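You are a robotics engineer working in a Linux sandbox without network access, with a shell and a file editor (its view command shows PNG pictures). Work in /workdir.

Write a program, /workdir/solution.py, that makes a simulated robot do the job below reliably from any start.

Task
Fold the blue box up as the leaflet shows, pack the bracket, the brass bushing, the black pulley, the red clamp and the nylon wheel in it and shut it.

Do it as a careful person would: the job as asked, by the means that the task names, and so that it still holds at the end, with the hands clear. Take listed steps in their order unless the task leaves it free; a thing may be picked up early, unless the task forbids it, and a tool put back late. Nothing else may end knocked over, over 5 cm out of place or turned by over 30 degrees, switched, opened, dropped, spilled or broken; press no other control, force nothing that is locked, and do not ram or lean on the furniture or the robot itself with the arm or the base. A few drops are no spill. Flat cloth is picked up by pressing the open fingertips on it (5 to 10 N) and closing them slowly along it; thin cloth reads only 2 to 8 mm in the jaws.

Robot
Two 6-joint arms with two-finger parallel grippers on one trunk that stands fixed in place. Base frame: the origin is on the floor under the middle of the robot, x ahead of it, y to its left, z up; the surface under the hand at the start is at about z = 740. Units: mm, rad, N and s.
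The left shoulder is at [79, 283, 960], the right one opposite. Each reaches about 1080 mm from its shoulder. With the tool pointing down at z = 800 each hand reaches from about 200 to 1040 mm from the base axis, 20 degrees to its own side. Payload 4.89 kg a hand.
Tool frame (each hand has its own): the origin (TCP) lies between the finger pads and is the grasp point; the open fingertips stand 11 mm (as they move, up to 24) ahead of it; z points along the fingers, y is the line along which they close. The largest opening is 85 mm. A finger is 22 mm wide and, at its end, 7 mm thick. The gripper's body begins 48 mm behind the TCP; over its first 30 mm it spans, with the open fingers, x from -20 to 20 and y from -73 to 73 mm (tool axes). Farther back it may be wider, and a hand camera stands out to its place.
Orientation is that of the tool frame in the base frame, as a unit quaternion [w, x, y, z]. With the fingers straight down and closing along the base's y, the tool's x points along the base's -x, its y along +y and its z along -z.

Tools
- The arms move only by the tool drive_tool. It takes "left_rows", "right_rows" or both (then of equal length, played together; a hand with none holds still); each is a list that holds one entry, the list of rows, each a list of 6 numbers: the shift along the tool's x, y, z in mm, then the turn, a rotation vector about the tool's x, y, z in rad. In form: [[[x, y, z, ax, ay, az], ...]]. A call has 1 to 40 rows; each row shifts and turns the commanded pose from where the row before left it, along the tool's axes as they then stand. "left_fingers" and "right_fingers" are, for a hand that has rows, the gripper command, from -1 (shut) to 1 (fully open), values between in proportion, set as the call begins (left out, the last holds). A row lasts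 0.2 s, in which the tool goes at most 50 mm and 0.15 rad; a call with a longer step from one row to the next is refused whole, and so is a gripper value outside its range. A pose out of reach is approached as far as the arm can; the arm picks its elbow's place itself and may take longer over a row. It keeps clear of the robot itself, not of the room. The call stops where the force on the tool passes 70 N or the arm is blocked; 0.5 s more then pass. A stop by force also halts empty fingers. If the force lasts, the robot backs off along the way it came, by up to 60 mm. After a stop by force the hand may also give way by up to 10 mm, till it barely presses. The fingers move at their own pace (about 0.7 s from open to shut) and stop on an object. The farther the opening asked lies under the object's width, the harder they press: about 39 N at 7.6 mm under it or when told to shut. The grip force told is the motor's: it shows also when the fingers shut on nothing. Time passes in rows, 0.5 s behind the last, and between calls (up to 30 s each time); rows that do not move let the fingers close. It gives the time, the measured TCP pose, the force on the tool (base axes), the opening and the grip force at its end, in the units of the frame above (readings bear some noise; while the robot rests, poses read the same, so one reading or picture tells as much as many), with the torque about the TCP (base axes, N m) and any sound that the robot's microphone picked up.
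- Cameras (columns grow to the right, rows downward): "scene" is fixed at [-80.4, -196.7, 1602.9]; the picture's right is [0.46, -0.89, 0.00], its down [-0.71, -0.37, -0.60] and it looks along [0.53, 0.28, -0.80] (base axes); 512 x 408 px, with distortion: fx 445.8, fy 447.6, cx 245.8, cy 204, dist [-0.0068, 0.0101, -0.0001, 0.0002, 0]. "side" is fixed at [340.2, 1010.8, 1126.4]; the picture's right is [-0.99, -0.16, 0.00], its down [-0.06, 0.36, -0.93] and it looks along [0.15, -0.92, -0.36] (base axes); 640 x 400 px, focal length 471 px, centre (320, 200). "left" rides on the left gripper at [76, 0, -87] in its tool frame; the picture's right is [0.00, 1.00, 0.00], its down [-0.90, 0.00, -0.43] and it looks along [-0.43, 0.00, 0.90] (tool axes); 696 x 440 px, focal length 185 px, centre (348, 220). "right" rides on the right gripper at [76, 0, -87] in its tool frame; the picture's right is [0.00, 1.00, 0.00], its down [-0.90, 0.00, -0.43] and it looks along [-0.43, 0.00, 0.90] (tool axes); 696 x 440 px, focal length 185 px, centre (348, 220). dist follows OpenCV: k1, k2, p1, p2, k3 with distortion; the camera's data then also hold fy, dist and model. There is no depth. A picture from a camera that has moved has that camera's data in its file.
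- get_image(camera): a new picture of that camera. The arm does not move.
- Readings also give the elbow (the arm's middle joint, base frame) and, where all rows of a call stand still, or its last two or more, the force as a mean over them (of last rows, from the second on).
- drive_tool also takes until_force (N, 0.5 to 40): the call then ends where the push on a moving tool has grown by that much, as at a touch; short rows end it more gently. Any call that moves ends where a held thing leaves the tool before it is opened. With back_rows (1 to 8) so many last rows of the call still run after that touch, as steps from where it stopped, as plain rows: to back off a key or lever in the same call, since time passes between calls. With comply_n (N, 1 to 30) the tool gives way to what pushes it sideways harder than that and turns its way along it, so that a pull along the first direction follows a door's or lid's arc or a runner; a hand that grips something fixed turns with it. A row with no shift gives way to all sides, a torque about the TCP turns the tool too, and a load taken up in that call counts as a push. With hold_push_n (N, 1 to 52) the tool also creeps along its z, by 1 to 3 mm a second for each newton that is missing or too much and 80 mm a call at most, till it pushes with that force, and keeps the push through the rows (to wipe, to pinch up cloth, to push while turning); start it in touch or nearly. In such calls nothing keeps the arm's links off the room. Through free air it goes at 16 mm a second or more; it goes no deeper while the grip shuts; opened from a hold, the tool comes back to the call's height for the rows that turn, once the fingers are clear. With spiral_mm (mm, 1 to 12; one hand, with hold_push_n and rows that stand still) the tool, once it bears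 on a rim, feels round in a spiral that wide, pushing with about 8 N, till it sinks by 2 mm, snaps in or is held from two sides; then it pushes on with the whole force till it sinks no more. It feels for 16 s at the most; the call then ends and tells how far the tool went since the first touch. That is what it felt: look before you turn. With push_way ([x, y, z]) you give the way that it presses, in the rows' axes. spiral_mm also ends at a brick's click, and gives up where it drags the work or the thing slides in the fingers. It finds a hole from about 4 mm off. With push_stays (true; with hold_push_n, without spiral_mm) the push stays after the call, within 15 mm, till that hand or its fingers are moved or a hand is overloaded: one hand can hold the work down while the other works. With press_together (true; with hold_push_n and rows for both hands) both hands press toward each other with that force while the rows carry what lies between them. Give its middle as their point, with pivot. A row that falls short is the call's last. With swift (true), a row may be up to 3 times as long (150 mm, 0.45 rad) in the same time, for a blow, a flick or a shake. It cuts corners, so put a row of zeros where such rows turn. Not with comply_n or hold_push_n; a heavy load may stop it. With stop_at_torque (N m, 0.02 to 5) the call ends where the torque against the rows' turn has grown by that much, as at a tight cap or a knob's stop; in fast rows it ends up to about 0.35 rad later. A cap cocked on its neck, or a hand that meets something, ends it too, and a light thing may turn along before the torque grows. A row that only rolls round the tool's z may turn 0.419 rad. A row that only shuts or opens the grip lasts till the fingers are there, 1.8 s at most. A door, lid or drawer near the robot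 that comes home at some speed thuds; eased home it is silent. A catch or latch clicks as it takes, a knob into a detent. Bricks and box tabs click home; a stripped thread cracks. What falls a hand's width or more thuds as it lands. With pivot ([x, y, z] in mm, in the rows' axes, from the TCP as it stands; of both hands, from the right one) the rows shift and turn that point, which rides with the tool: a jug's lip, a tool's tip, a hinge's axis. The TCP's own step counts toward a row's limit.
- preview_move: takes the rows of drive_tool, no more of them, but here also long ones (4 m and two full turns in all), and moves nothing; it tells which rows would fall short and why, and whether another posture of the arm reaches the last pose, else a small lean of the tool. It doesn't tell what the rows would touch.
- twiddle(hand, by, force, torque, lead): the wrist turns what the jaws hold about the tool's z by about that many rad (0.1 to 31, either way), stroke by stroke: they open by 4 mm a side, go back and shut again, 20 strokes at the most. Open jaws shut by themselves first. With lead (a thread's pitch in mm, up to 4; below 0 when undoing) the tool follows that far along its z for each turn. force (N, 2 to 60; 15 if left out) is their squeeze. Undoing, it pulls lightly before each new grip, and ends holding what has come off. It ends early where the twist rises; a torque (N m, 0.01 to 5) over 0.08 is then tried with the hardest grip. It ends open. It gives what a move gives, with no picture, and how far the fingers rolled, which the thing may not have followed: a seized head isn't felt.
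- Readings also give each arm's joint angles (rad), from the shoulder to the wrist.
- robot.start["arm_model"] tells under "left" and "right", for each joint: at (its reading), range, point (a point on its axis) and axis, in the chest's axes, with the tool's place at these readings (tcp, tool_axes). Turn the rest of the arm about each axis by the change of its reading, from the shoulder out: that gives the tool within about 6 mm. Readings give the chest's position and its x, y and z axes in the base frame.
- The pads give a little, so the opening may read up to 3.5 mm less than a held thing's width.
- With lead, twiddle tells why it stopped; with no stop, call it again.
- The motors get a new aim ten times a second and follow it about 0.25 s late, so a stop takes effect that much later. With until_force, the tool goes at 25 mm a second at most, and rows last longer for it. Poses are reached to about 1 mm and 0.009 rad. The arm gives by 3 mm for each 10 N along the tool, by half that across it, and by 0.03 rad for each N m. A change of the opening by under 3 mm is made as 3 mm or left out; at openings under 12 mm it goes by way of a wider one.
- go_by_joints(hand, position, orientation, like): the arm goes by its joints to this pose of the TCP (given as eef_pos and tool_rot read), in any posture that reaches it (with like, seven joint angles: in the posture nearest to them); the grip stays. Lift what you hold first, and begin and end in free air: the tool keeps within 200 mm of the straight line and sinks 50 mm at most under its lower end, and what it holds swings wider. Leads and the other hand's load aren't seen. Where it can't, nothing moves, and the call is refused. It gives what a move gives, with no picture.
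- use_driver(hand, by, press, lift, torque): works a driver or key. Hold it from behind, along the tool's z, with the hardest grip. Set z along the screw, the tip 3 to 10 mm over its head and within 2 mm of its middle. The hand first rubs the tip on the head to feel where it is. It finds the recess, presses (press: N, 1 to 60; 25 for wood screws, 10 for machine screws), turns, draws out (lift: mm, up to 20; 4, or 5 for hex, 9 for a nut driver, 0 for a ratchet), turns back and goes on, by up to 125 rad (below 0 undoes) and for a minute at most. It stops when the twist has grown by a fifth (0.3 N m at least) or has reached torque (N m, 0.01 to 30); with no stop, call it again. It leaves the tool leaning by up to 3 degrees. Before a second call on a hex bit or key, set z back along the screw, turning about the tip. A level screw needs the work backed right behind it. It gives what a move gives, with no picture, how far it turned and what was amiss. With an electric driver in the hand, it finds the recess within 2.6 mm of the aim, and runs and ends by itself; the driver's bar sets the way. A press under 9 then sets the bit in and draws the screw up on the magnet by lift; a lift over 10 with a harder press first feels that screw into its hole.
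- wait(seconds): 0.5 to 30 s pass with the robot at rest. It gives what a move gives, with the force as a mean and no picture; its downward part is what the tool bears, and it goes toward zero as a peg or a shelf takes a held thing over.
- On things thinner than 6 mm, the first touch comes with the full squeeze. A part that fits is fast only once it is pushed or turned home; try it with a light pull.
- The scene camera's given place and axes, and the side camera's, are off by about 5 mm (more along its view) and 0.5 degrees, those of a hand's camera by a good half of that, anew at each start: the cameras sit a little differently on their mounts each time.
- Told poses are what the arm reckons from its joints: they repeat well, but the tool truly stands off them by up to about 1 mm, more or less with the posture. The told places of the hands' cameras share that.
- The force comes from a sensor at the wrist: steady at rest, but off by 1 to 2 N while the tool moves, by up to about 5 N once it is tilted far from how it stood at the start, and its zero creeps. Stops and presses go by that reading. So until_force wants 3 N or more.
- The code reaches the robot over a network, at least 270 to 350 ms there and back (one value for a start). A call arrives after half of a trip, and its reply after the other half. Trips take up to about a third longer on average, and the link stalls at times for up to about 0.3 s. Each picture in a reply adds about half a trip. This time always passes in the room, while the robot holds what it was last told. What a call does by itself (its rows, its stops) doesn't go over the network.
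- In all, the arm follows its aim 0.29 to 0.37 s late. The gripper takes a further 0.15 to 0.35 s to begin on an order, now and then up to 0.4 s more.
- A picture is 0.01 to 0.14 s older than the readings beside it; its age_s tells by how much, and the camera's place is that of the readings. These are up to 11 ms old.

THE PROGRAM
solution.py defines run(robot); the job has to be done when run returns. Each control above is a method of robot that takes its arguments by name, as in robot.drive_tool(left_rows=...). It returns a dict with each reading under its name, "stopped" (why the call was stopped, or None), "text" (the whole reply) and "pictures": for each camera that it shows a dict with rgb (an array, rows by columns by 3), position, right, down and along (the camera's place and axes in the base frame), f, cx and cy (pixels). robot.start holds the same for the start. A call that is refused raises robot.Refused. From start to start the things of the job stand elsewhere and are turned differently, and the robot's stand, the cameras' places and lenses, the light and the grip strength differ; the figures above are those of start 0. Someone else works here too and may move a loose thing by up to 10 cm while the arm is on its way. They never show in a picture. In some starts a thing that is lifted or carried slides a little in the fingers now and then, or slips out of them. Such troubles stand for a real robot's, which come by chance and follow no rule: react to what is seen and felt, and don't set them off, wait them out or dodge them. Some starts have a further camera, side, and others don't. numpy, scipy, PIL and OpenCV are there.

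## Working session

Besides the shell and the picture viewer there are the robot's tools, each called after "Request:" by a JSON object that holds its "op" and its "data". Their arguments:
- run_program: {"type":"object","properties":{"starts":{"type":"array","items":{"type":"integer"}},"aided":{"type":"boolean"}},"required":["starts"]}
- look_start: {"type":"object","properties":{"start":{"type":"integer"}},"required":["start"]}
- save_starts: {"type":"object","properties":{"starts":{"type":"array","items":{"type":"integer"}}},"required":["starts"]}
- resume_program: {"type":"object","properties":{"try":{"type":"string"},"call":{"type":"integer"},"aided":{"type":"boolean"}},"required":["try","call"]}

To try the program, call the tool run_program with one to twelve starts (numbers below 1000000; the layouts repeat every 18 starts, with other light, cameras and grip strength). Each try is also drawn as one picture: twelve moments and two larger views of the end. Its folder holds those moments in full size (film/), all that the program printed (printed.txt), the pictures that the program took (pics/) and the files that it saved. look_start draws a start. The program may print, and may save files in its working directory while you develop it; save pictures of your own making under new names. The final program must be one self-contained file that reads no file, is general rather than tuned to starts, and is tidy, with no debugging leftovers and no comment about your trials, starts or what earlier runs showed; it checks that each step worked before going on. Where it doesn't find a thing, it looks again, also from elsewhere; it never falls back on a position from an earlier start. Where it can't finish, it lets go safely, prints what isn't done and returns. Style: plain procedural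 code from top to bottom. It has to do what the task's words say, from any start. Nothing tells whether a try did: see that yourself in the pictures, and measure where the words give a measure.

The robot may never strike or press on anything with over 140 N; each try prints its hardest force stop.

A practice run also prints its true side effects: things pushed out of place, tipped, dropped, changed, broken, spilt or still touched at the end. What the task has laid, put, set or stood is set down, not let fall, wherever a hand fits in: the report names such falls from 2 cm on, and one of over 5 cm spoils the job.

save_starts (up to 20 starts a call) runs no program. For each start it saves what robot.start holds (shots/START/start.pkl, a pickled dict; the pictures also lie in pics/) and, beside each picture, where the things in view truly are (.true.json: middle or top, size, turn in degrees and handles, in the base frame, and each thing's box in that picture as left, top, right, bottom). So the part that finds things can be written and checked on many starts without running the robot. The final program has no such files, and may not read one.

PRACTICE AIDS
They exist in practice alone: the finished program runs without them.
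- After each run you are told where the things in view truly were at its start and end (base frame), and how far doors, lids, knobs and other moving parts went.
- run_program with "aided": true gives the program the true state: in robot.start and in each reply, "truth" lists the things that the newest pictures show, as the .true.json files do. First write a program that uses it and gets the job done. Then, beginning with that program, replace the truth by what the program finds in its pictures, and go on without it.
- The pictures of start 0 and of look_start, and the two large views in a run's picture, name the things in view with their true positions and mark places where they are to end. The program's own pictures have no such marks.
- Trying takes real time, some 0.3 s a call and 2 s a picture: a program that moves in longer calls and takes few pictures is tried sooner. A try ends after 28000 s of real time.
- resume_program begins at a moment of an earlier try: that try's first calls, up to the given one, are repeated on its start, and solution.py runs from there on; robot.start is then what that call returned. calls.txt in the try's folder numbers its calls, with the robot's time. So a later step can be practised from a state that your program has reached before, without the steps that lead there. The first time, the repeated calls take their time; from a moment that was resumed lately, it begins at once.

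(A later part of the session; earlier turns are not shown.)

```bash
cd /workdir; ls; ls dev runs tmp; cat dev/lib0.py
```

```text
dev
pics
runs
shots
solution.py
start0
tmp
dev:
e1.py
e10.py
e11.py
e12.py
e13.py
e14.py
e15.py
e16.py
e17.py
e18.py
e19.py
e2.py
e20.py
e21.py
e22.py
e23.py
e24.py
e25.py
e26.py
e3.py
e4.py
e5.py
e6.py
e7.py
e8.py
e9.py
lib0.py

runs:
002_start0
003_start1
004_start1
005_start1
006_start1
007_start1
008_start1
009_start1
010_start7
011_start7
012_start1
013_start1
014_start1
015_start1
016_start1
017_start1
018_start1
019_start1
020_start1
021_start1
022_start1
023_start1
024_start1
025_start1
026_start1
027_start1
028_start1
029_start1
030_start1
031_start1
032_start1

tmp:
a.png
b.png
kin.py
map0.png
map1.png
maps.py
o1.py
o10.png
o6.png
ov0.png
ov1.png
ov2.png
overview.py
sheet.py
vis.py
import numpy as np, json, time
from scipy.spatial.transform import Rotation as Rot
np.set_printoptions(precision=1, suppress=True, linewidth=200)
DOWN=np.diag([-1.,1,-1])
TIP=24.0
def rx(a): return Rot.from_rotvec([np.radians(a),0,0]).as_matrix()
def ry(a): return Rot.from_rotvec([0,np.radians(a),0]).as_matrix()
def rz(a): return Rot.from_rotvec([0,0,np.radians(a)]).as_matrix()
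class S: only=None
def meas(h):
    q=S.r[h+'_tool_rot']
    return np.array(S.r[h+'_eef_pos'],float), Rot.from_quat([q[1],q[2],q[3],q[0]]).as_matrix()
def init(robot):
    S.robot=robot; S.r=robot.start; S.cmd={h:meas(h) for h in ('left','right')}; S.ang={}; S.t0=time.time()
    S.pt={h:np.array([0,0,24.]) for h in S.cmd}; S.O=np.zeros(3); S.B=np.eye(3)
    if 'truth' in robot.start: take(robot.start['truth'])
def take(tr):
    if isinstance(tr,dict): tr=tr['things']
    got={}
    for x in tr:
        if x['name']=='blue box': S.box=x
        if 'now' in x and x['name'].startswith('blue box'): got[x['name'][9:]]=x['now']
    S.ang.update(got); S.truth=tr
    return got
def setbox():
    S.O=np.array([S.box['centre'][0],S.box['centre'][1],740.]); S.B=rz(S.box['yaw'])
def pic(*cams,tag=''):
    got={}
    for c in cams:
        g=S.robot.get_image(camera=c)
        if 'truth' in g: got.update(take(g['truth']))
    print('PIC',tag,cams,{k:v for k,v in got.items() if abs(v)>0.5 and (S.only is None or any(o in k for o in S.only))},S.box['centre'],S.box['yaw'],S.box['tilt'])
BASE={'left':np.array([60.,420]),'right':np.array([60.,-420])}
def split(h,p,R):
    ax=np.cross([0,0,-1.],R[:,2]); n=np.linalg.norm(ax)
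    lean=ax/n*np.arctan2(n,-R[2,2]) if n>1e-9 else np.zeros(3)
    Y=Rot.from_rotvec(-lean).as_matrix()@R@DOWN
    d=(p-242*R[:,2])[:2]-BASE[h]
    az=np.arctan2(d[1],d[0])+(1 if h=='left' else -1)*np.arcsin(min(1,134/np.linalg.norm(d)))
    return lean,az+(np.arctan2(Y[1,0],Y[0,0])-az+np.pi)%(2*np.pi)-np.pi
def seg(h,p0,R0,p1,R1,step,ang):
    l0,y0=split(h,p0,R0); l1,y1=split(h,p1,R1)
    n=max(1,int(np.ceil(max(np.linalg.norm(p1-p0)/step,np.hypot(np.linalg.norm(l1-l0),y1-y0)*1.0/ang))))
    while True:
        out=[(p0+(p1-p0)*k/n, Rot.from_rotvec(l0+(l1-l0)*k/n).as_matrix()@rz(np.degrees(y0+(y1-y0)*k/n))@DOWN) for k in range(1,n+1)]
        if max(np.linalg.norm(r[3:]) for r in torows(p0,R0,out))<0.149: return out
        n+=1
def torows(p,R,poses):
    rows=[]
    for p1,R1 in poses:
        rows.append([float(v) for v in (*(R.T@(p1-p)),*Rot.from_matrix(R.T@R1).as_rotvec())]); p,R=p1,R1
    return rows
def W(h,t,R):
    Rw=S.B@R
    return S.O+S.B@np.array(t,float)-Rw@S.pt[h], Rw
def tipb(h):
    p,R=meas(h); return S.B.T@(p+R@S.pt[h]-S.O)
def fb(h): return S.B.T@np.array(S.r[h+'_wrist_force'])
def go(h,way,step=45,ang=0.14,fingers=None,tag='',resync=False,still=0,**k):
    if resync: S.cmd[h]=meas(h)
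    p,R=S.cmd[h]; poses=[]
    for t,Rb in way:
        p1,R1=W(h,t,Rb); poses+=seg(h,p,R,p1,R1,step,ang); p,R=p1,R1
    poses+=[poses[-1]]*still
    if fingers is not None: k[h+'_fingers']=fingers
    for i in range(0,len(poses),40):
        rows=torows(*S.cmd[h],poses[i:i+40])
        S.r=S.robot.drive_tool(**{h+'_rows':[rows]},**k)
        S.cmd[h]=poses[i:i+40][-1]
        if S.r['stopped']: break
    mp,mR=meas(h)
    extra=notes()
    print(f"{S.r['t']:6.1f} {tag:10s} {h:5s} tip",tipb(h),'err',S.B.T@(mp-S.cmd[h][0]),'rot',np.degrees(Rot.from_matrix(S.cmd[h][1].T@mR).as_rotvec()),'F',fb(h),'w',S.r[h+'_grip_width'],(S.r['stopped'] or '')[:90],extra or '')
    if S.r['stopped']: S.cmd[h]=(mp,S.cmd[h][1])
    if 'out of reach' in S.r['text']: raise RuntimeError('reach')

def press(h,n,rows=6,way=(0,0,-1),stay=True,tag='press'):
    p,R=S.cmd[h]
    k={'push_stays':True} if stay else {}
    S.r=S.robot.drive_tool(**{h+'_rows':[[[0.]*6]*rows]},hold_push_n=n,push_way=[float(v) for v in R.T@S.B@np.array(way,float)],**k)
    print(f"{S.r['t']:6.1f} {tag:10s} {h:5s} tip",tipb(h),'F',fb(h),S.r['stopped'],{a:b for a,b in S.r.items() if not a.startswith(('left','right','chest','stop')) and a not in('text','t','truth','stopped','pictures')})
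    S.cmd[h]=(meas(h)[0],R)

STD=('t:','chest','stops so far','stopped in row')+tuple(h+x for h in('left','right') for x in('_eef','_tool','_wrist','_mean','_moment','_grip','_joint','_elbow',' joints allow','_still'))
def notes():
    return [l[:200] for l in S.r['text'].split('\n') if not l.startswith(STD)]
def rzv(v): return rz(np.degrees(np.arctan2(v[1],v[0])))

def touch(h,n=4,rows=7):
    p,R=S.cmd[h]
    S.r=S.robot.drive_tool(**{h+'_rows':[[[0.]*6]*rows]},hold_push_n=n,push_way=[float(v) for v in R.T@np.array([0,0,-1.])])
    t=tipb(h); print(f"{S.r['t']:6.1f} touch      {h:5s} tip",t,'F',fb(h),S.r['stopped'],notes())
    mp=meas(h)[0]; S.cmd[h]=(np.array([p[0],p[1],mp[2]-fb(h)[2]*0.3]),R)
    return t[2]
def tipw(w): return 24-53.8*(0.996-np.cos(np.arcsin(w/114.3-0.087)))
def plane(h,hinge,u,cam_out=True,w=85):
    hinge=np.array([*hinge,0.]); u=np.array([*u,0.]); Z=np.array([0,0,1.])
    R=rzv(-u if cam_out else u)@DOWN
    S.pt[h]=np.array([-11. if cam_out else 11.,0,tipw(w)]); S.w=w
    return lambda r,z:(hinge+u*r+Z*z,R)
def edge_lift(h,P,L,inter=9,inter2=5,a1=26):
    go(h,[P(L+5,90)],fingers=2*S.w/85-1)
    go(h,[P(L+5,2)])
    z0=touch(h)-0.1
    way=[P(L+1,z0),P(L-inter/2,z0),P(L-inter,z0),P(L-inter,z0)]
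    for a in np.linspace(0,a1,5)[1:]:
        A=np.radians(a); way.append(P(L*np.cos(A)-inter,z0+L*np.sin(A)))
    go(h,way,tag='lift1')
    a0=7
    way=[P(L+3,z0+L*np.sin(A)),P(L+3,z0+4),P(L+2,z0+1),P(L+2,z0+1),P(L-inter2/2,z0+1),P(L-inter2-1,z0+1)]
    for a in np.arange(a0+8,66,8):
        A=np.radians(a); way.append(P((L-inter2-1)*np.cos(A),min(z0+1+L*(np.sin(A)-np.sin(np.radians(a0))),L-12)))
    go(h,way,tag='lift2')
def wait(t):
    S.r=S.robot.wait(seconds=t)
def overfold(h,P,a0,a1,rho):
    way=[]
    for a in list(np.arange(a0,a1,10))+[a1]:
        A=np.radians(a); way.append(P(rho*np.cos(A)+1.4*np.sin(A),1.4+rho*np.sin(A)-1.4*np.cos(A)))
    go(h,way,still=2,tag=f'over{a1}')
def settle(h):
    p,R=meas(h)
    if np.linalg.norm(p-S.cmd[h][0])>1.3: S.cmd[h]=(p,S.cmd[h][1])
    if np.degrees(Rot.from_matrix(S.cmd[h][1].T@R).magnitude())>0.45: S.cmd[h]=(S.cmd[h][0],R)
def rel(h,d,**k):
    go(h,[(S.B.T@(S.cmd[h][0]+S.cmd[h][1]@S.pt[h]-S.O)+np.array(d,float),S.B.T@S.cmd[h][1])],**k)
def up(h,dz=80):
    rel(h,(0,0,dz),still=1,tag='up'); settle(h)
def hold(h,at,R,n=30,z=2.8):
    S.pt[h]=np.array([0,0,24.])
    go(h,[([*at,110],R),([*at,z+17],R)],fingers=-1)
    go(h,[([*at,z+7],R)],step=5)
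    press(h,n)
def ear(h,sx,sy,R,a0=-35,a1=155,side=87,z=15,rho=36,t=0):
    S.pt[h]=np.array([0,0,24.])
    def P(a,z=z):
        A=np.radians(a); e=np.array([-sx*np.sin(A),sy*np.cos(A),0]); n=np.array([-sx*np.cos(A),-sy*np.sin(A),0])
        sup=11*abs(n@R[:,0])+6.5*abs(n@R[:,1])
        H=np.array([sx*(91.5+15/np.tan(np.radians(side))),sy*83.5,z])
        return (H+rho*e-n*(1.4+sup),R)
    go(h,[P(a0,80)],fingers=-1)
    go(h,[P(a0)]+[P(a) for a in np.linspace(a0,a1,12)[1:]],still=1,tag='ear')
    if t: wait(t)
    go(h,[P(a1-35),P(a1-70),P(a1-80),P(a1-80,80)],tag='ear back')
    pic(h)

def repush(h,sx,R,y=-40):
    S.pt[h]=np.array([0,0,24.])
    sup=11*abs(R[0,0])+6.5*abs(R[0,1])
    P=lambda d,z:([sx*(92.9+sup+d),y,z],R)
    go(h,[P(22,80),P(22,30),P(6,30),P(-1.5,30),P(-1.5,30),P(8,30),P(10,80)],tag='repush')
```

```bash
cd /workdir; for f in e14 e15 e16 e17 e18; do echo "#### $f"; cat dev/$f.py; done
```

```text
#### e14
def run(robot):
    init(robot); setbox(); print(S.box)
    RH=rx(30)@rz(90)@DOWN
    go('left',[([-150,100,200],DOWN)])
    hold('right',(40,0),RH,40)
    P=plane('left',(-91.5,0),(-1,0))
    edge_lift('left',P,49)
    pic('left'); setbox()
    overfold('left',P,80,153,38); pic('right'); wait(12)
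    go('left',[P(-10,36),P(20,36),P(20,120)],step=20); pic('right')
    up('right',100)
    go('right',[([100,-100,150],RH)])
    hold('left',(-30,0),rx(-30)@rz(-90)@DOWN,40)
    P=plane('right',(91.5,0),(1,0),cam_out=False)
    edge_lift('right',P,49)
    pic('right'); setbox()
    overfold('right',P,80,153,38); pic('right'); wait(12)
    go('right',[P(-10,36),P(20,36),P(20,120)],step=20); pic('right')
    up('left',30)
    hold('left',(0,55),rx(-30)@rz(-90)@DOWN,40)
    R=rz(90)@DOWN
    ear('right',1,-1,R,t=3)
    ear('right',-1,-1,R,t=3)
    S.only=('front','top','inner','side')
    h='right'
    P=plane('right',(0,-86.5),(0,-1))
    L=106.5; inter=7; l=54; r0=L-l
    go(h,[P(L+5,90)],fingers=1)
    go(h,[P(L+5,2)])
    z0=touch(h)-0.1
    way=[P(L+1,z0),P(L-inter/2,z0),P(L-inter,z0),P(L-inter,z0)]
    for a in np.linspace(0,38,6)[1:]:
        A=np.radians(a); way.append(P(r0+(l-inter)*np.cos(A),z0+l*np.sin(A)))
    go(h,way,tag='lift1')
    pic(h)
    go(h,[P(L+3,30),P(L+3,z0+4),P(L+2,z0+1)],still=1)
    pic(h)
    way=[P(L-3,z0+1),P(L-6,z0+2)]
    for a in np.linspace(0,50,9)[2:]:
        A=np.radians(a); way.append(P(98*np.cos(A),98*np.sin(A)-5))
    go(h,way,tag='lift2')
    go(h,[P(30,70),P(0,72)],step=12,still=1,tag='to90')
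    pic(h)
    def B(b):
        rho=22+b/12; b=np.radians(b)
        return P(-(rho*np.sin(b)-1.4*np.cos(b)),50.4+rho*np.cos(b)+1.4*np.sin(b))
    for b in (30,60,90):
        go(h,[B(b-20),B(b-10),B(b)],still=1,tag=f'B{b}')
        pic(h)
    go(h,[P(-44,50),P(-52,45),P(-53,35)],step=5,still=1,tag='C')
    pic(h)
    go(h,[P(-51,22)],step=5,still=1,tag='C')
    pic(h)
    go(h,[P(-53,55),P(-20,90),P(40,130)],step=15,still=1,tag='off')
    pic(h)
#### e15
def run(robot):
    init(robot); pic('right'); setbox(); print(S.box)
    R=rz(90)@DOWN
    ear('right',1,-1,R,t=3); repush('right',1,R)
    ear('right',-1,-1,R,t=3); repush('right',-1,R); pic('right')
    S.only=('front','top','inner','side')
    h='right'
    P=plane('right',(0,-86.5),(0,-1))
    L=106.5; inter=7; l=54; r0=L-l
    go(h,[P(L+5,90)],fingers=1)
    go(h,[P(L+5,2)])
    z0=touch(h)-0.1
    way=[P(L+1,z0),P(L-inter/2,z0),P(L-inter,z0),P(L-inter,z0)]
    for a in np.linspace(0,38,6)[1:]:
        A=np.radians(a); way.append(P(r0+(l-inter)*np.cos(A),z0+l*np.sin(A)))
    go(h,way,tag='lift1')
    pic(h)
    go(h,[P(L+3,30),P(L+3,z0+4),P(L+2,z0+1)],still=1)
    pic(h)
    way=[P(L-3,z0+1),P(L-6,z0+2)]
    for a in np.linspace(0,50,9)[2:]:
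        A=np.radians(a); way.append(P(98*np.cos(A),98*np.sin(A)-5))
    go(h,way,tag='lift2')
    go(h,[P(30,70),P(0,72)],step=12,still=1,tag='to90')
    pic(h)
    def B(b):
        rho=22+b/12; b=np.radians(b)
        return P(-(rho*np.sin(b)-1.4*np.cos(b)),50.4+rho*np.cos(b)+1.4*np.sin(b))
    for b in (30,60,90):
        go(h,[B(b-20),B(b-10),B(b)],still=1,tag=f'B{b}')
        pic(h)
    go(h,[P(-44,50),P(-52,45),P(-53,35)],step=5,still=1,tag='C')
    pic(h)
    go(h,[P(-51,22)],step=5,still=1,tag='C')
    pic(h)
    go(h,[P(-53,55),P(-20,90),P(40,130)],step=15,still=1,tag='off')
    pic(h)
#### e16
def run(robot):
    init(robot); pic('right'); setbox(); print(S.box)
    S.only=('front','top','inner','side')
    h='right'
    P=plane('right',(0,-86.5),(0,-1))
    S.cmd[h]=(S.cmd[h][0]+S.B@np.array([0,-0.7,-1.5]),S.cmd[h][1])
    press('left',50,rows=3)
    S.pt[h]=np.array([11.,0,11]); R=rx(-15)@rz(90)@DOWN
    go(h,[([0,-48,14],R),([0,-58,9],R)],step=3,still=1,tag='low')
    pic(h)
    for n in (15,22,30):
        press(h,n,rows=8,way=(0,-1,0),stay=False); print(notes())
        pic(h)
    rel(h,(0,22,3),step=10); up(h,90)
    pic(h)
    if S.ang['front wall']<80: return
    S.only=('back','lid','side')
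    up('left',110)
    go('left',[([0,200,150],rx(-15)@rz(-90)@DOWN)])
    RH=rx(30)@rz(90)@DOWN
    hold('right',(0,-10),RH,30)
    pic('left'); setbox()
    R=rz(-90)@DOWN
    ear('left',1,1,R,t=2,side=90); ear('left',-1,1,R,t=2,side=90,a0=-45)
    go('left',[([-150,280,120],R)])
    up('right',130)
    hold('right',(20,230),RH,40)
    for sx,nm in((-1,'left lid wing'),(1,'right lid wing')):
        if sx>0:
            up('right',30); hold('right',(-25,230),RH,40)
        P=plane('left',(sx*87.5,233),(sx,0),cam_out=sx<0,w=60)
        edge_lift('left',P,41.5)
        pic('left'); setbox()
        overfold('left',P,80,153,31); pic('left')
        go('left',[P(-10,30),P(20,30),P(20,120)],step=20); pic('left')
    P=plane('left',(0,299),(0,1))
    edge_lift('left',P,44)
    pic('left'); setbox()
    overfold('left',P,80,165,33); pic('left'); wait(5)
    go('left',[P(-10,32),P(20,32),P(20,120)],step=20); pic('left')
#### e17
def run(robot):
    init(robot); pic('left'); setbox(); print(S.box)
    S.only=('front','top','inner')
    h='right'
    R=rz(90)@DOWN
    go(h,[([0,-83,100],R),([0,-83,60],R)]); settle(h)
    for n in (8,16,28):
        press(h,n,rows=6,stay=False); print(S.r['text'][-300:] if n==28 else notes())
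        pic(h)
    up(h,40)
    R=DOWN
    go(h,[([0,-83,100],R)],fingers=-0.2); pic(h); setbox()
    go(h,[([0,-83,22],R)])
    go(h,[([0,-83,22],R)],fingers=-1,still=3)
    pic(h)
    go(h,[([0,-83,24],R),([35,-83-120,24],R),([35,-83-120,22],R)],step=20,still=1)
    rel(h,(0,0,0),fingers=-0.2,still=3)
    rel(h,(0,0,100))
    pic(h); setbox()
    S.only=('back','lid','side')
    RH=rx(30)@rz(90)@DOWN
    hold('right',(20,230),RH,40)
    for sx,nm in((-1,'left lid wing'),(1,'right lid wing')):
        if sx>0:
            up('right',30); hold('right',(-35,230),RH,40)
        P=plane('left',(sx*87.5,233),(sx,0),cam_out=sx<0,w=60)
        edge_lift('left',P,41.5)
        pic('left'); setbox()
        overfold('left',P,80,150,31); pic('left')
        go('left',[P(-10,30),P(20,30),P(20,120)],step=20); pic('left')
    P=plane('left',(0,299),(0,1))
    edge_lift('left',P,44)
    pic('left'); setbox()
    overfold('left',P,80,165,33); pic('left'); wait(5)
    go('left',[P(-10,32),P(20,32),P(20,120)],step=20); pic('left')
#### e18
def run(robot):
    init(robot); pic('left'); setbox(); print(S.box)
    S.only=('back','lid','side')
    RH=rx(30)@rz(90)@DOWN; LH=rx(-30)@rz(-90)@DOWN
    up('right',120)
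    go('right',[([100,60,160],RH)])
    hold('left',(-30,230),LH,40)
    P=plane('right',(87.5,233),(1,0),cam_out=False,w=60)
    edge_lift('right',P,41.5)
    pic('right'); setbox()
    overfold('right',P,80,158,31); pic('right'); wait(3)
    go('right',[P(-10,30),P(20,30),P(20,120)],step=20); pic('right')
    S.pt['right']=np.array([0,0,24.])
    go('right',[([100,60,160],RH)])
    up('left',120)
    go('left',[([0,370,140],rz(-90)@DOWN)])
    hold('right',(0,190),RH,40)
    P=plane('left',(0,299),(0,1))
    edge_lift('left',P,44)
    pic('left'); setbox()
    overfold('left',P,80,168,33); pic('left'); wait(8)
    go('left',[P(-10,32),P(20,32),P(20,120)],step=20); pic('left')
    up('right',130)
    hold('right',(0,-10),RH,30)
    pic('left'); setbox()
    h='left'; S.pt[h]=np.array([0,0,0.])
    def Q(a,d=0):
        A=np.radians(a); e=np.array([0,np.cos(A),np.sin(A)]); n=np.array([0,-np.sin(A),np.cos(A)])
        return (np.array([0,86.5,1.4])+e*209.5+n*(36+d), rx(a)@DOWN)
    go(h,[Q(0,70)],fingers=-0.1)
    go(h,[Q(0)])
    go(h,[Q(0)],fingers=-1,still=3); pic(h)
    go(h,[Q(a) for a in range(5,51,5)],still=1); pic(h,'scene')
    go(h,[Q(a) for a in (45,40,35,30,27)],still=1); pic(h)
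    go(h,[Q(27)],fingers=-0.1,still=3)
    go(h,[Q(27,60)]); pic(h,'scene')
```

```bash
cd /workdir; for f in e22 e23 e24 e25 e26; do echo "#### $f"; cat dev/$f.py; done; cat tmp/vis.py tmp/kin.py
```

```text
#### e22
def things():
    return {x['name']:x for x in S.truth}
def wgo(h,way,**k):
    O,B=S.O,S.B; S.O=np.array([0,0,740.]); S.B=np.eye(3); go(h,way,**k); S.O,S.B=O,B
def run(robot):
    init(robot); pic('right'); setbox(); print(S.box)
    S.only=('back','lid','side')
    RH=rx(30)@rz(90)@DOWN
    S.pt['right']=np.array([0,0,24.])
    up('right',60)
    go('right',[([100,60,160],RH)])
    up('left',120)
    go('left',[([-120,260,140],DOWN)])
    hold('right',(30,220),RH,40)
    P=plane('left',(-87.5,233),(-1,0),w=60)
    go('left',[P(30,100),P(30,30)],fingers=2*60/85-1)
    overfold('left',P,70,166,31); pic('left'); wait(6)
    go('left',[P(-10,30),P(20,30),P(20,120)],step=20); pic('left')
    go('left',[([0,370,140],rz(-90)@DOWN)])
    up('right',60)
    hold('right',(0,190),RH,40)
    P=plane('left',(0,299),(0,1))
    edge_lift('left',P,44)
    pic('left'); setbox()
    overfold('left',P,80,168,33); pic('left'); wait(8)
    go('left',[P(-10,32),P(20,32),P(20,120)],step=20); pic('left')
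    up('right',130)
    hold('right',(15,-10),RH,30)
    pic('left'); setbox()
    h='left'; S.pt[h]=np.array([0,0,0.])
    def Q(a,d=0):
        R=rx(a)@rx(-50)@rz(90)@DOWN
        return (np.array([-86,86.5,1.4])+rx(a)@np.array([0,118,30.6])-d*R[:,2], R)
    go(h,[([-86,290,150],Q(0)[1]),Q(0,60)],fingers=-0.2); pic(h)
    go(h,[Q(0)])
    go(h,[Q(0)],fingers=-1,still=3)
    go(h,[Q(a) for a in range(5,91,5)],still=1); pic(h); wait(5)
    go(h,[Q(a) for a in range(85,44,-5)],still=1)
    go(h,[Q(45)],fingers=-0.3,still=3); pic(h)
    go(h,[Q(45,80)]); pic(h); setbox()
    S.pt[h]=np.array([0,0,24.])
    go(h,[([-20,330,260],rz(-30)@DOWN)])
    h='right'
    up(h,100)
    wgo(h,[([420,-150,130],ry(25)@DOWN)],fingers=1); pic(h); T=things()
    for name,w,slot in(('bracket',36,(0,36)),('brass bushing',32,(-54,36)),('black pulley',44,(-35,-26)),('red clamp',26,(54,36)),('nylon wheel',36,(35,-26))):
        t=T[name]; yaw=(t['yaw']+90)%180-90 if name in('bracket','red clamp') else 0
        R=rz(yaw)@DOWN; c=t['centre'][:2]; S.pt[h]=np.array([0,0,tipw(w)])
        wgo(h,[([*c,110],R),([*c,4],R)],fingers=2*(w+22)/85-1,still=1)
        wgo(h,[([*c,4],R)],fingers=-1,still=3)
        wgo(h,[([*c,90],R)],still=3); print(name,S.r['right_mean force'] if 'right_mean force' in S.r else None)
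        go(h,[([*slot,90],DOWN),([*slot,15],DOWN)],still=1)
        go(h,[([*slot,5],DOWN)],until_force=4,step=4)
        rel(h,(0,0,0),fingers=2*(w+10)/85-1,still=3)
        up(h,90); pic(h)
    print({k:v['centre'] for k,v in things().items() if 'centre' in v and 'box' not in k})
#### e23
def run(robot):
    init(robot); pic('right'); setbox(); print(S.box)
    S.only=('back wall','lid','side')
    h='left'
    RH=rx(45)@rz(90)@DOWN
    S.pt['right']=np.array([11.,0,24])
    go('right',[([92,-35,110],RH),([92,-35,57],RH)],fingers=-1)
    press('right',8)
    R=rz(-90)@DOWN
    S.pt[h]=np.array([11.,0,24])
    go(h,[([0,300,200],R)],fingers=-1); pic(h)
    def A(a): return ([0,86.5+214*np.cos(np.radians(a)),214*np.sin(np.radians(a))-25],R)
    def B(f,s=138):
        f=np.radians(f); return ([0,86.5-s*np.sin(f)+1.4*np.cos(f),50.9+s*np.cos(f)+1.4*np.sin(f)],R)
    go(h,[([0,300,90],R)]+[A(a) for a in range(35,91,5)],still=1); pic(h,'right')
    go(h,[B(f) for f in range(0,41,10)],still=1); pic(h,'right')
    go(h,[B(45)],still=1,until_force=10); pic(h,'right')
    rel('right',(0,-70,40)); settle('right')
    S.pt['right']=np.array([0,0,0.])
    go('right',[([0,-200,90],rx(45)@rz(-90)@DOWN)],fingers=1); pic(h,'right')
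    for f in (55,65,71,75,79,83,87,90):
        go(h,[B(f)],step=5,still=1,until_force=12); pic(h,'right')
        if S.r['stopped']: break
#### e24
def run(robot):
    init(robot); pic('right'); setbox(); print(S.box)
    S.only=('back wall','lid','side')
    h='left'
    for n in (4,8,14):
        press(h,n,rows=6,stay=False); pic('right')
    wait(10)
    for d in (8,8,10,20,40):
        rel(h,(0,0,d),step=5,still=2); pic('right')
    wait(10); pic('right')
#### e25
def run(robot):
    init(robot); pic('right'); setbox(); print(S.box)
    S.only=('back wall','lid')
    RH=rx(45)@rz(90)@DOWN
    S.pt['right']=np.array([11.,0,24])
    go('right',[([60,-80,110],RH),([92,-35,110],RH),([92,-35,57],RH)],fingers=-1)
    press('right',8)
    h='left'; S.pt[h]=np.array([0,0,0.])
    def Q(b,d=0,a=40.6):
        R=rx(a+b-90)@DOWN
        return (np.array([0,86.5,1.4])+rx(a)@np.array([0,212.5,0])-(40+d)*R[:,2], R)
    go(h,[([-20,280,250],rx(20)@DOWN),Q(99,50)],fingers=-0.2); pic(h)
    go(h,[Q(99)])
    go(h,[Q(99)],fingers=-1,still=3)
    go(h,[Q(90),Q(80),Q(70),Q(65)],still=2); pic(h); wait(3)
    go(h,[Q(75),Q(85)],still=2)
    go(h,[Q(85)],fingers=-0.3,still=3)
    go(h,[Q(85,60)]); pic(h)
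    R=rz(-90)@DOWN
    S.pt[h]=np.array([11.,0,24])
    go(h,[([0,300,230],R)],fingers=-1); pic(h)
    def A(a): return ([0,86.5+214*np.cos(np.radians(a)),214*np.sin(np.radians(a))-25],R)
    def B(f,s=138):
        f=np.radians(f); return ([0,86.5-s*np.sin(f)+1.4*np.cos(f),50.9+s*np.cos(f)+1.4*np.sin(f)],R)
    go(h,[([0,300,90],R)]+[A(a) for a in range(35,91,5)],still=1)
    go(h,[B(f) for f in range(0,41,10)],still=1); pic(h,'right')
    rel('right',(0,-90,30)); settle('right')
    S.pt['right']=np.array([-11.,0,24])
    RG=rx(55)@rz(90)@DOWN
    go('right',[([0,-125,80],RG)])
    go(h,[B(50),B(60),B(66)],still=1,until_force=10); pic(h,'right')
    go('right',[([0,-72,76],RG)],step=10,still=1); pic('right')
    go(h,[B(72),B(77)],step=5,still=1,until_force=10); pic('right')
    go('right',[([0,-125,80],RG)],step=15); pic('right')
    S.pt['right']=np.array([0,0,0.])
    go('right',[([0,-200,90],rx(45)@rz(-90)@DOWN)],fingers=1); pic('right')
    for f in (83,90):
        go(h,[B(f)],step=5,still=1,until_force=12); pic('right')
        if S.r['stopped']: return
    for n in (8,14):
        press(h,n,rows=8,stay=False); pic('right')
    for d in (12,10,30):
        rel(h,(0,0,d),step=5,still=2); pic('right')
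    wait(10); pic('right')
#### e26
def run(robot):
    init(robot); pic('right'); setbox(); print(S.box)
    S.only=('back wall','lid')
    h='left'
    R=rz(-90)@DOWN
    S.pt[h]=np.array([11.,0,24])
    t=tipb(h); s=np.hypot(t[1]-86.5,t[2]-50.9); print(t,s)
    def B(f):
        f=np.radians(f); return ([t[0],86.5-s*np.sin(f)+1.4*np.cos(f),50.9+s*np.cos(f)+1.4*np.sin(f)],R)
    S.pt['right']=np.array([-11.,0,24])
    RG=rx(28)@rz(90)@DOWN
    def G(f,b,d=24):
        f,g=np.radians(f),np.radians(180-f-b)
        return ([0,86.5-163*np.sin(f)-d*np.sin(g)-1.4*np.cos(g),50.9+163*np.cos(f)-d*np.cos(g)+1.4*np.sin(g)],RG)
    go('right',[([0,-110,90],RG)]); pic('right')
    go('right',[G(67,100)],step=10,still=1); pic('right')
    for f in (69,71,73,75,77):
        go(h,[B(f)],step=5,still=1); go('right',[G(f,100)],step=5,still=1); pic('right')
    go('right',[([0,-125,80],RG)],step=15); pic('right')
    for f in (83,90):
        go(h,[B(f)],step=5,still=1,until_force=12); pic('right')
        if S.r['stopped']: return
    for n in (8,14):
        press(h,n,rows=8,stay=False); pic('right')
    for d in (12,10,30):
        rel(h,(0,0,d),step=5,still=2); pic('right')
    wait(10); pic('right')
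import json, cv2, numpy as np
def load(path):
    c=json.load(open(path.replace('.png','.json')))
    for k in ('position','right','down','along'): c[k]=np.array(c[k],float)
    c['rgb']=cv2.imread(path)[:,:,::-1].copy()
    return c
def project(c,P):
    d=P-c['position']; z=d@c['along']; x=d@c['right']/z; y=d@c['down']/z
    if 'dist' in c:
        k1,k2,p1,p2,k3=c['dist']; r2=x*x+y*y; s=1+k1*r2+k2*r2*r2+k3*r2**3
        x,y=x*s+2*p1*x*y+p2*(r2+2*x*x), y*s+p1*(r2+2*y*y)+2*p2*x*y
    return np.stack([c['cx']+c['f']*x, c['cy']+c.get('fy',c['f'])*y],-1)
def ortho(c,O,ex,ey,xr,yr,s):
    xs=np.arange(xr[0],xr[1],1/s); ys=np.arange(yr[1],yr[0],-1/s)
    X,Y=np.meshgrid(xs,ys)
    P=O+X[...,None]*ex+Y[...,None]*ey
    uv=project(c,P).astype(np.float32)-0.5
    return cv2.remap(c['rgb'],uv[...,0],uv[...,1],cv2.INTER_CUBIC)
import numpy as np
from scipy.spatial.transform import Rotation as Rot
DOWN=np.diag([-1.,1,-1])
def rx(a): return Rot.from_rotvec([np.radians(a),0,0]).as_matrix()
def ry(a): return Rot.from_rotvec([0,np.radians(a),0]).as_matrix()
def rz(a): return Rot.from_rotvec([0,0,np.radians(a)]).as_matrix()
Z=np.array([0,0,1.])
def arm(h,p,R,w=0):
    s=1 if h=='left' else -1
    B=np.array([60,420.*s,960])
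    z=R[:,2]; Wc=p-242*z; d=Wc-B; r=np.hypot(*d[:2])
    if r<140: return None
    az=np.arctan2(d[1],d[0])+s*np.arcsin(134/r)
    e=np.array([np.cos(az),np.sin(az),0]); n=s*np.array([e[1],-e[0],0])
    a=np.cross(n,z)*s; na=np.linalg.norm(a)
    if na<1e-3: return None
    a/=na
    W2=Wc-100*a; W1=W2-127*n
    u,v=(W1-B)@e,(W1-B)[2]; D=np.hypot(u,v)
    if D>425+392-3 or D<60: return None
    t=np.arctan2(v,u)+np.arccos((425**2+D*D-392**2)/(2*425*D))
    E=B+425*(np.cos(t)*e+np.sin(t)*Z)
    caps={'base':(B-200*Z,B+10*Z,65),'sh':(B,B+145*n,62),'upper':(B+138*n,E+138*n,54),'elbow':(E+145*n,E+15*n,58),'fore':(E+7*n,W1,42),
      'w1':(W1-15*n,W2,42),'w2':(W2-15*a,Wc,42),'w3':(Wc-15*z,p-100*z,42),'palm':(p-100*z,p-75*z,38),'cam':(p+R@[40,0,-100],p+R@[76,0,-97],24),
      'k1':(p+R@[0,40+w*.15,-62],p+R@[0,8+w/2,-12],19),'k2':(p+R@[0,-40-w*.15,-62],p+R@[0,-8-w/2,-12],19)}
    info=dict(az=np.degrees(az),t=np.degrees(t),D=D,u=u,v=v,q5=np.degrees(np.arccos(n@z)),E=E+7*n,q6=np.degrees(np.arctan2(np.cross(-a,R[:,0])@(-z),-a@R[:,0])))
    return caps,info
def segd(a,b,c,d):
    t=np.linspace(0,1,25)[:,None]; P=a+(b-a)*t; v=d-c
    k=np.clip((P-c)@v/(v@v),0,1)[:,None]
    return np.linalg.norm(P-c-k*v,axis=1).min()
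def gap(A,B,top=3):
    out=sorted((round(segd(*a[:2],*b[:2])-a[2]-b[2]),i,j) for i,a in A.items() for j,b in B.items())
    return out[:top]
def pose(O,yaw,t,R,pt=(0,0,24)):
    Rw=rz(yaw)@R
    return np.array([*O,740.])+rz(yaw)@np.array(t,float)-Rw@np.array(pt,float),Rw
if __name__=='__main__':
    print(arm('left',np.array([699.5,374.8,979.3]),DOWN)[1], arm('right',np.array([551.5,-218.1,1013.8]),rz(30)@DOWN)[1])
    RH=rx(30)@rz(90)@DOWN; LH=rx(-30)@rz(-90)@DOWN
    def chk(tag,O,yaw,L,Rr,wl=0,wr=0):
        a=arm('left',*pose(O,yaw,*L),wl); b=arm('right',*pose(O,yaw,*Rr),wr); print(tag,gap(a[0],b[0]))
    chk('026 stop',(481,55),2,((2.4,-20,160),rz(-90)@DOWN,(11,0,24)),((0.8,-93,46.5),rx(35)@rz(90)@DOWN))
    chk('023 stop',(480,54),1,((-72,233,115),rz(180)@DOWN,(11,0,19)),((-35,230,7.7),RH),60)
    chk('wing L ok',(480,54),1,((-62,233,20),DOWN,(-11,0,19)),((20,230,7.7),RH),60)
    chk('wing R',(480,54),1,((-30,230,7.3),LH),((61.9,233,19.6),DOWN,(11,0,19)),0,60)
    chk('wing R2',(480,54),1,((-30,230,7.3),LH),((55,232,7.4),DOWN,(11,0,19)),0,60)
    chk('flap',(480,54),1,((0,267,10),rz(-90)@DOWN,(-11,0,11)),((0,190,7.6),RH),85)
    chk('side L',(433,171),1,((-60,0,20),DOWN,(-11,0,11)),((40,0,7.6),RH),85)
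    chk('side R',(433,171),1,((-30,0,7.6),LH),((60,0,20),DOWN,(11,0,11)),0,85)
    chk('raise',(481,55),1,((-89,56,119),rx(40)@rz(90)@DOWN,(0,0,0)),((0,-10,7.6),RH),0,0)
    chk('front',(433,171),1,((0,55,7.6),LH),((0,-34,45),rz(90)@DOWN,(-11,0,11)),0,85)
```

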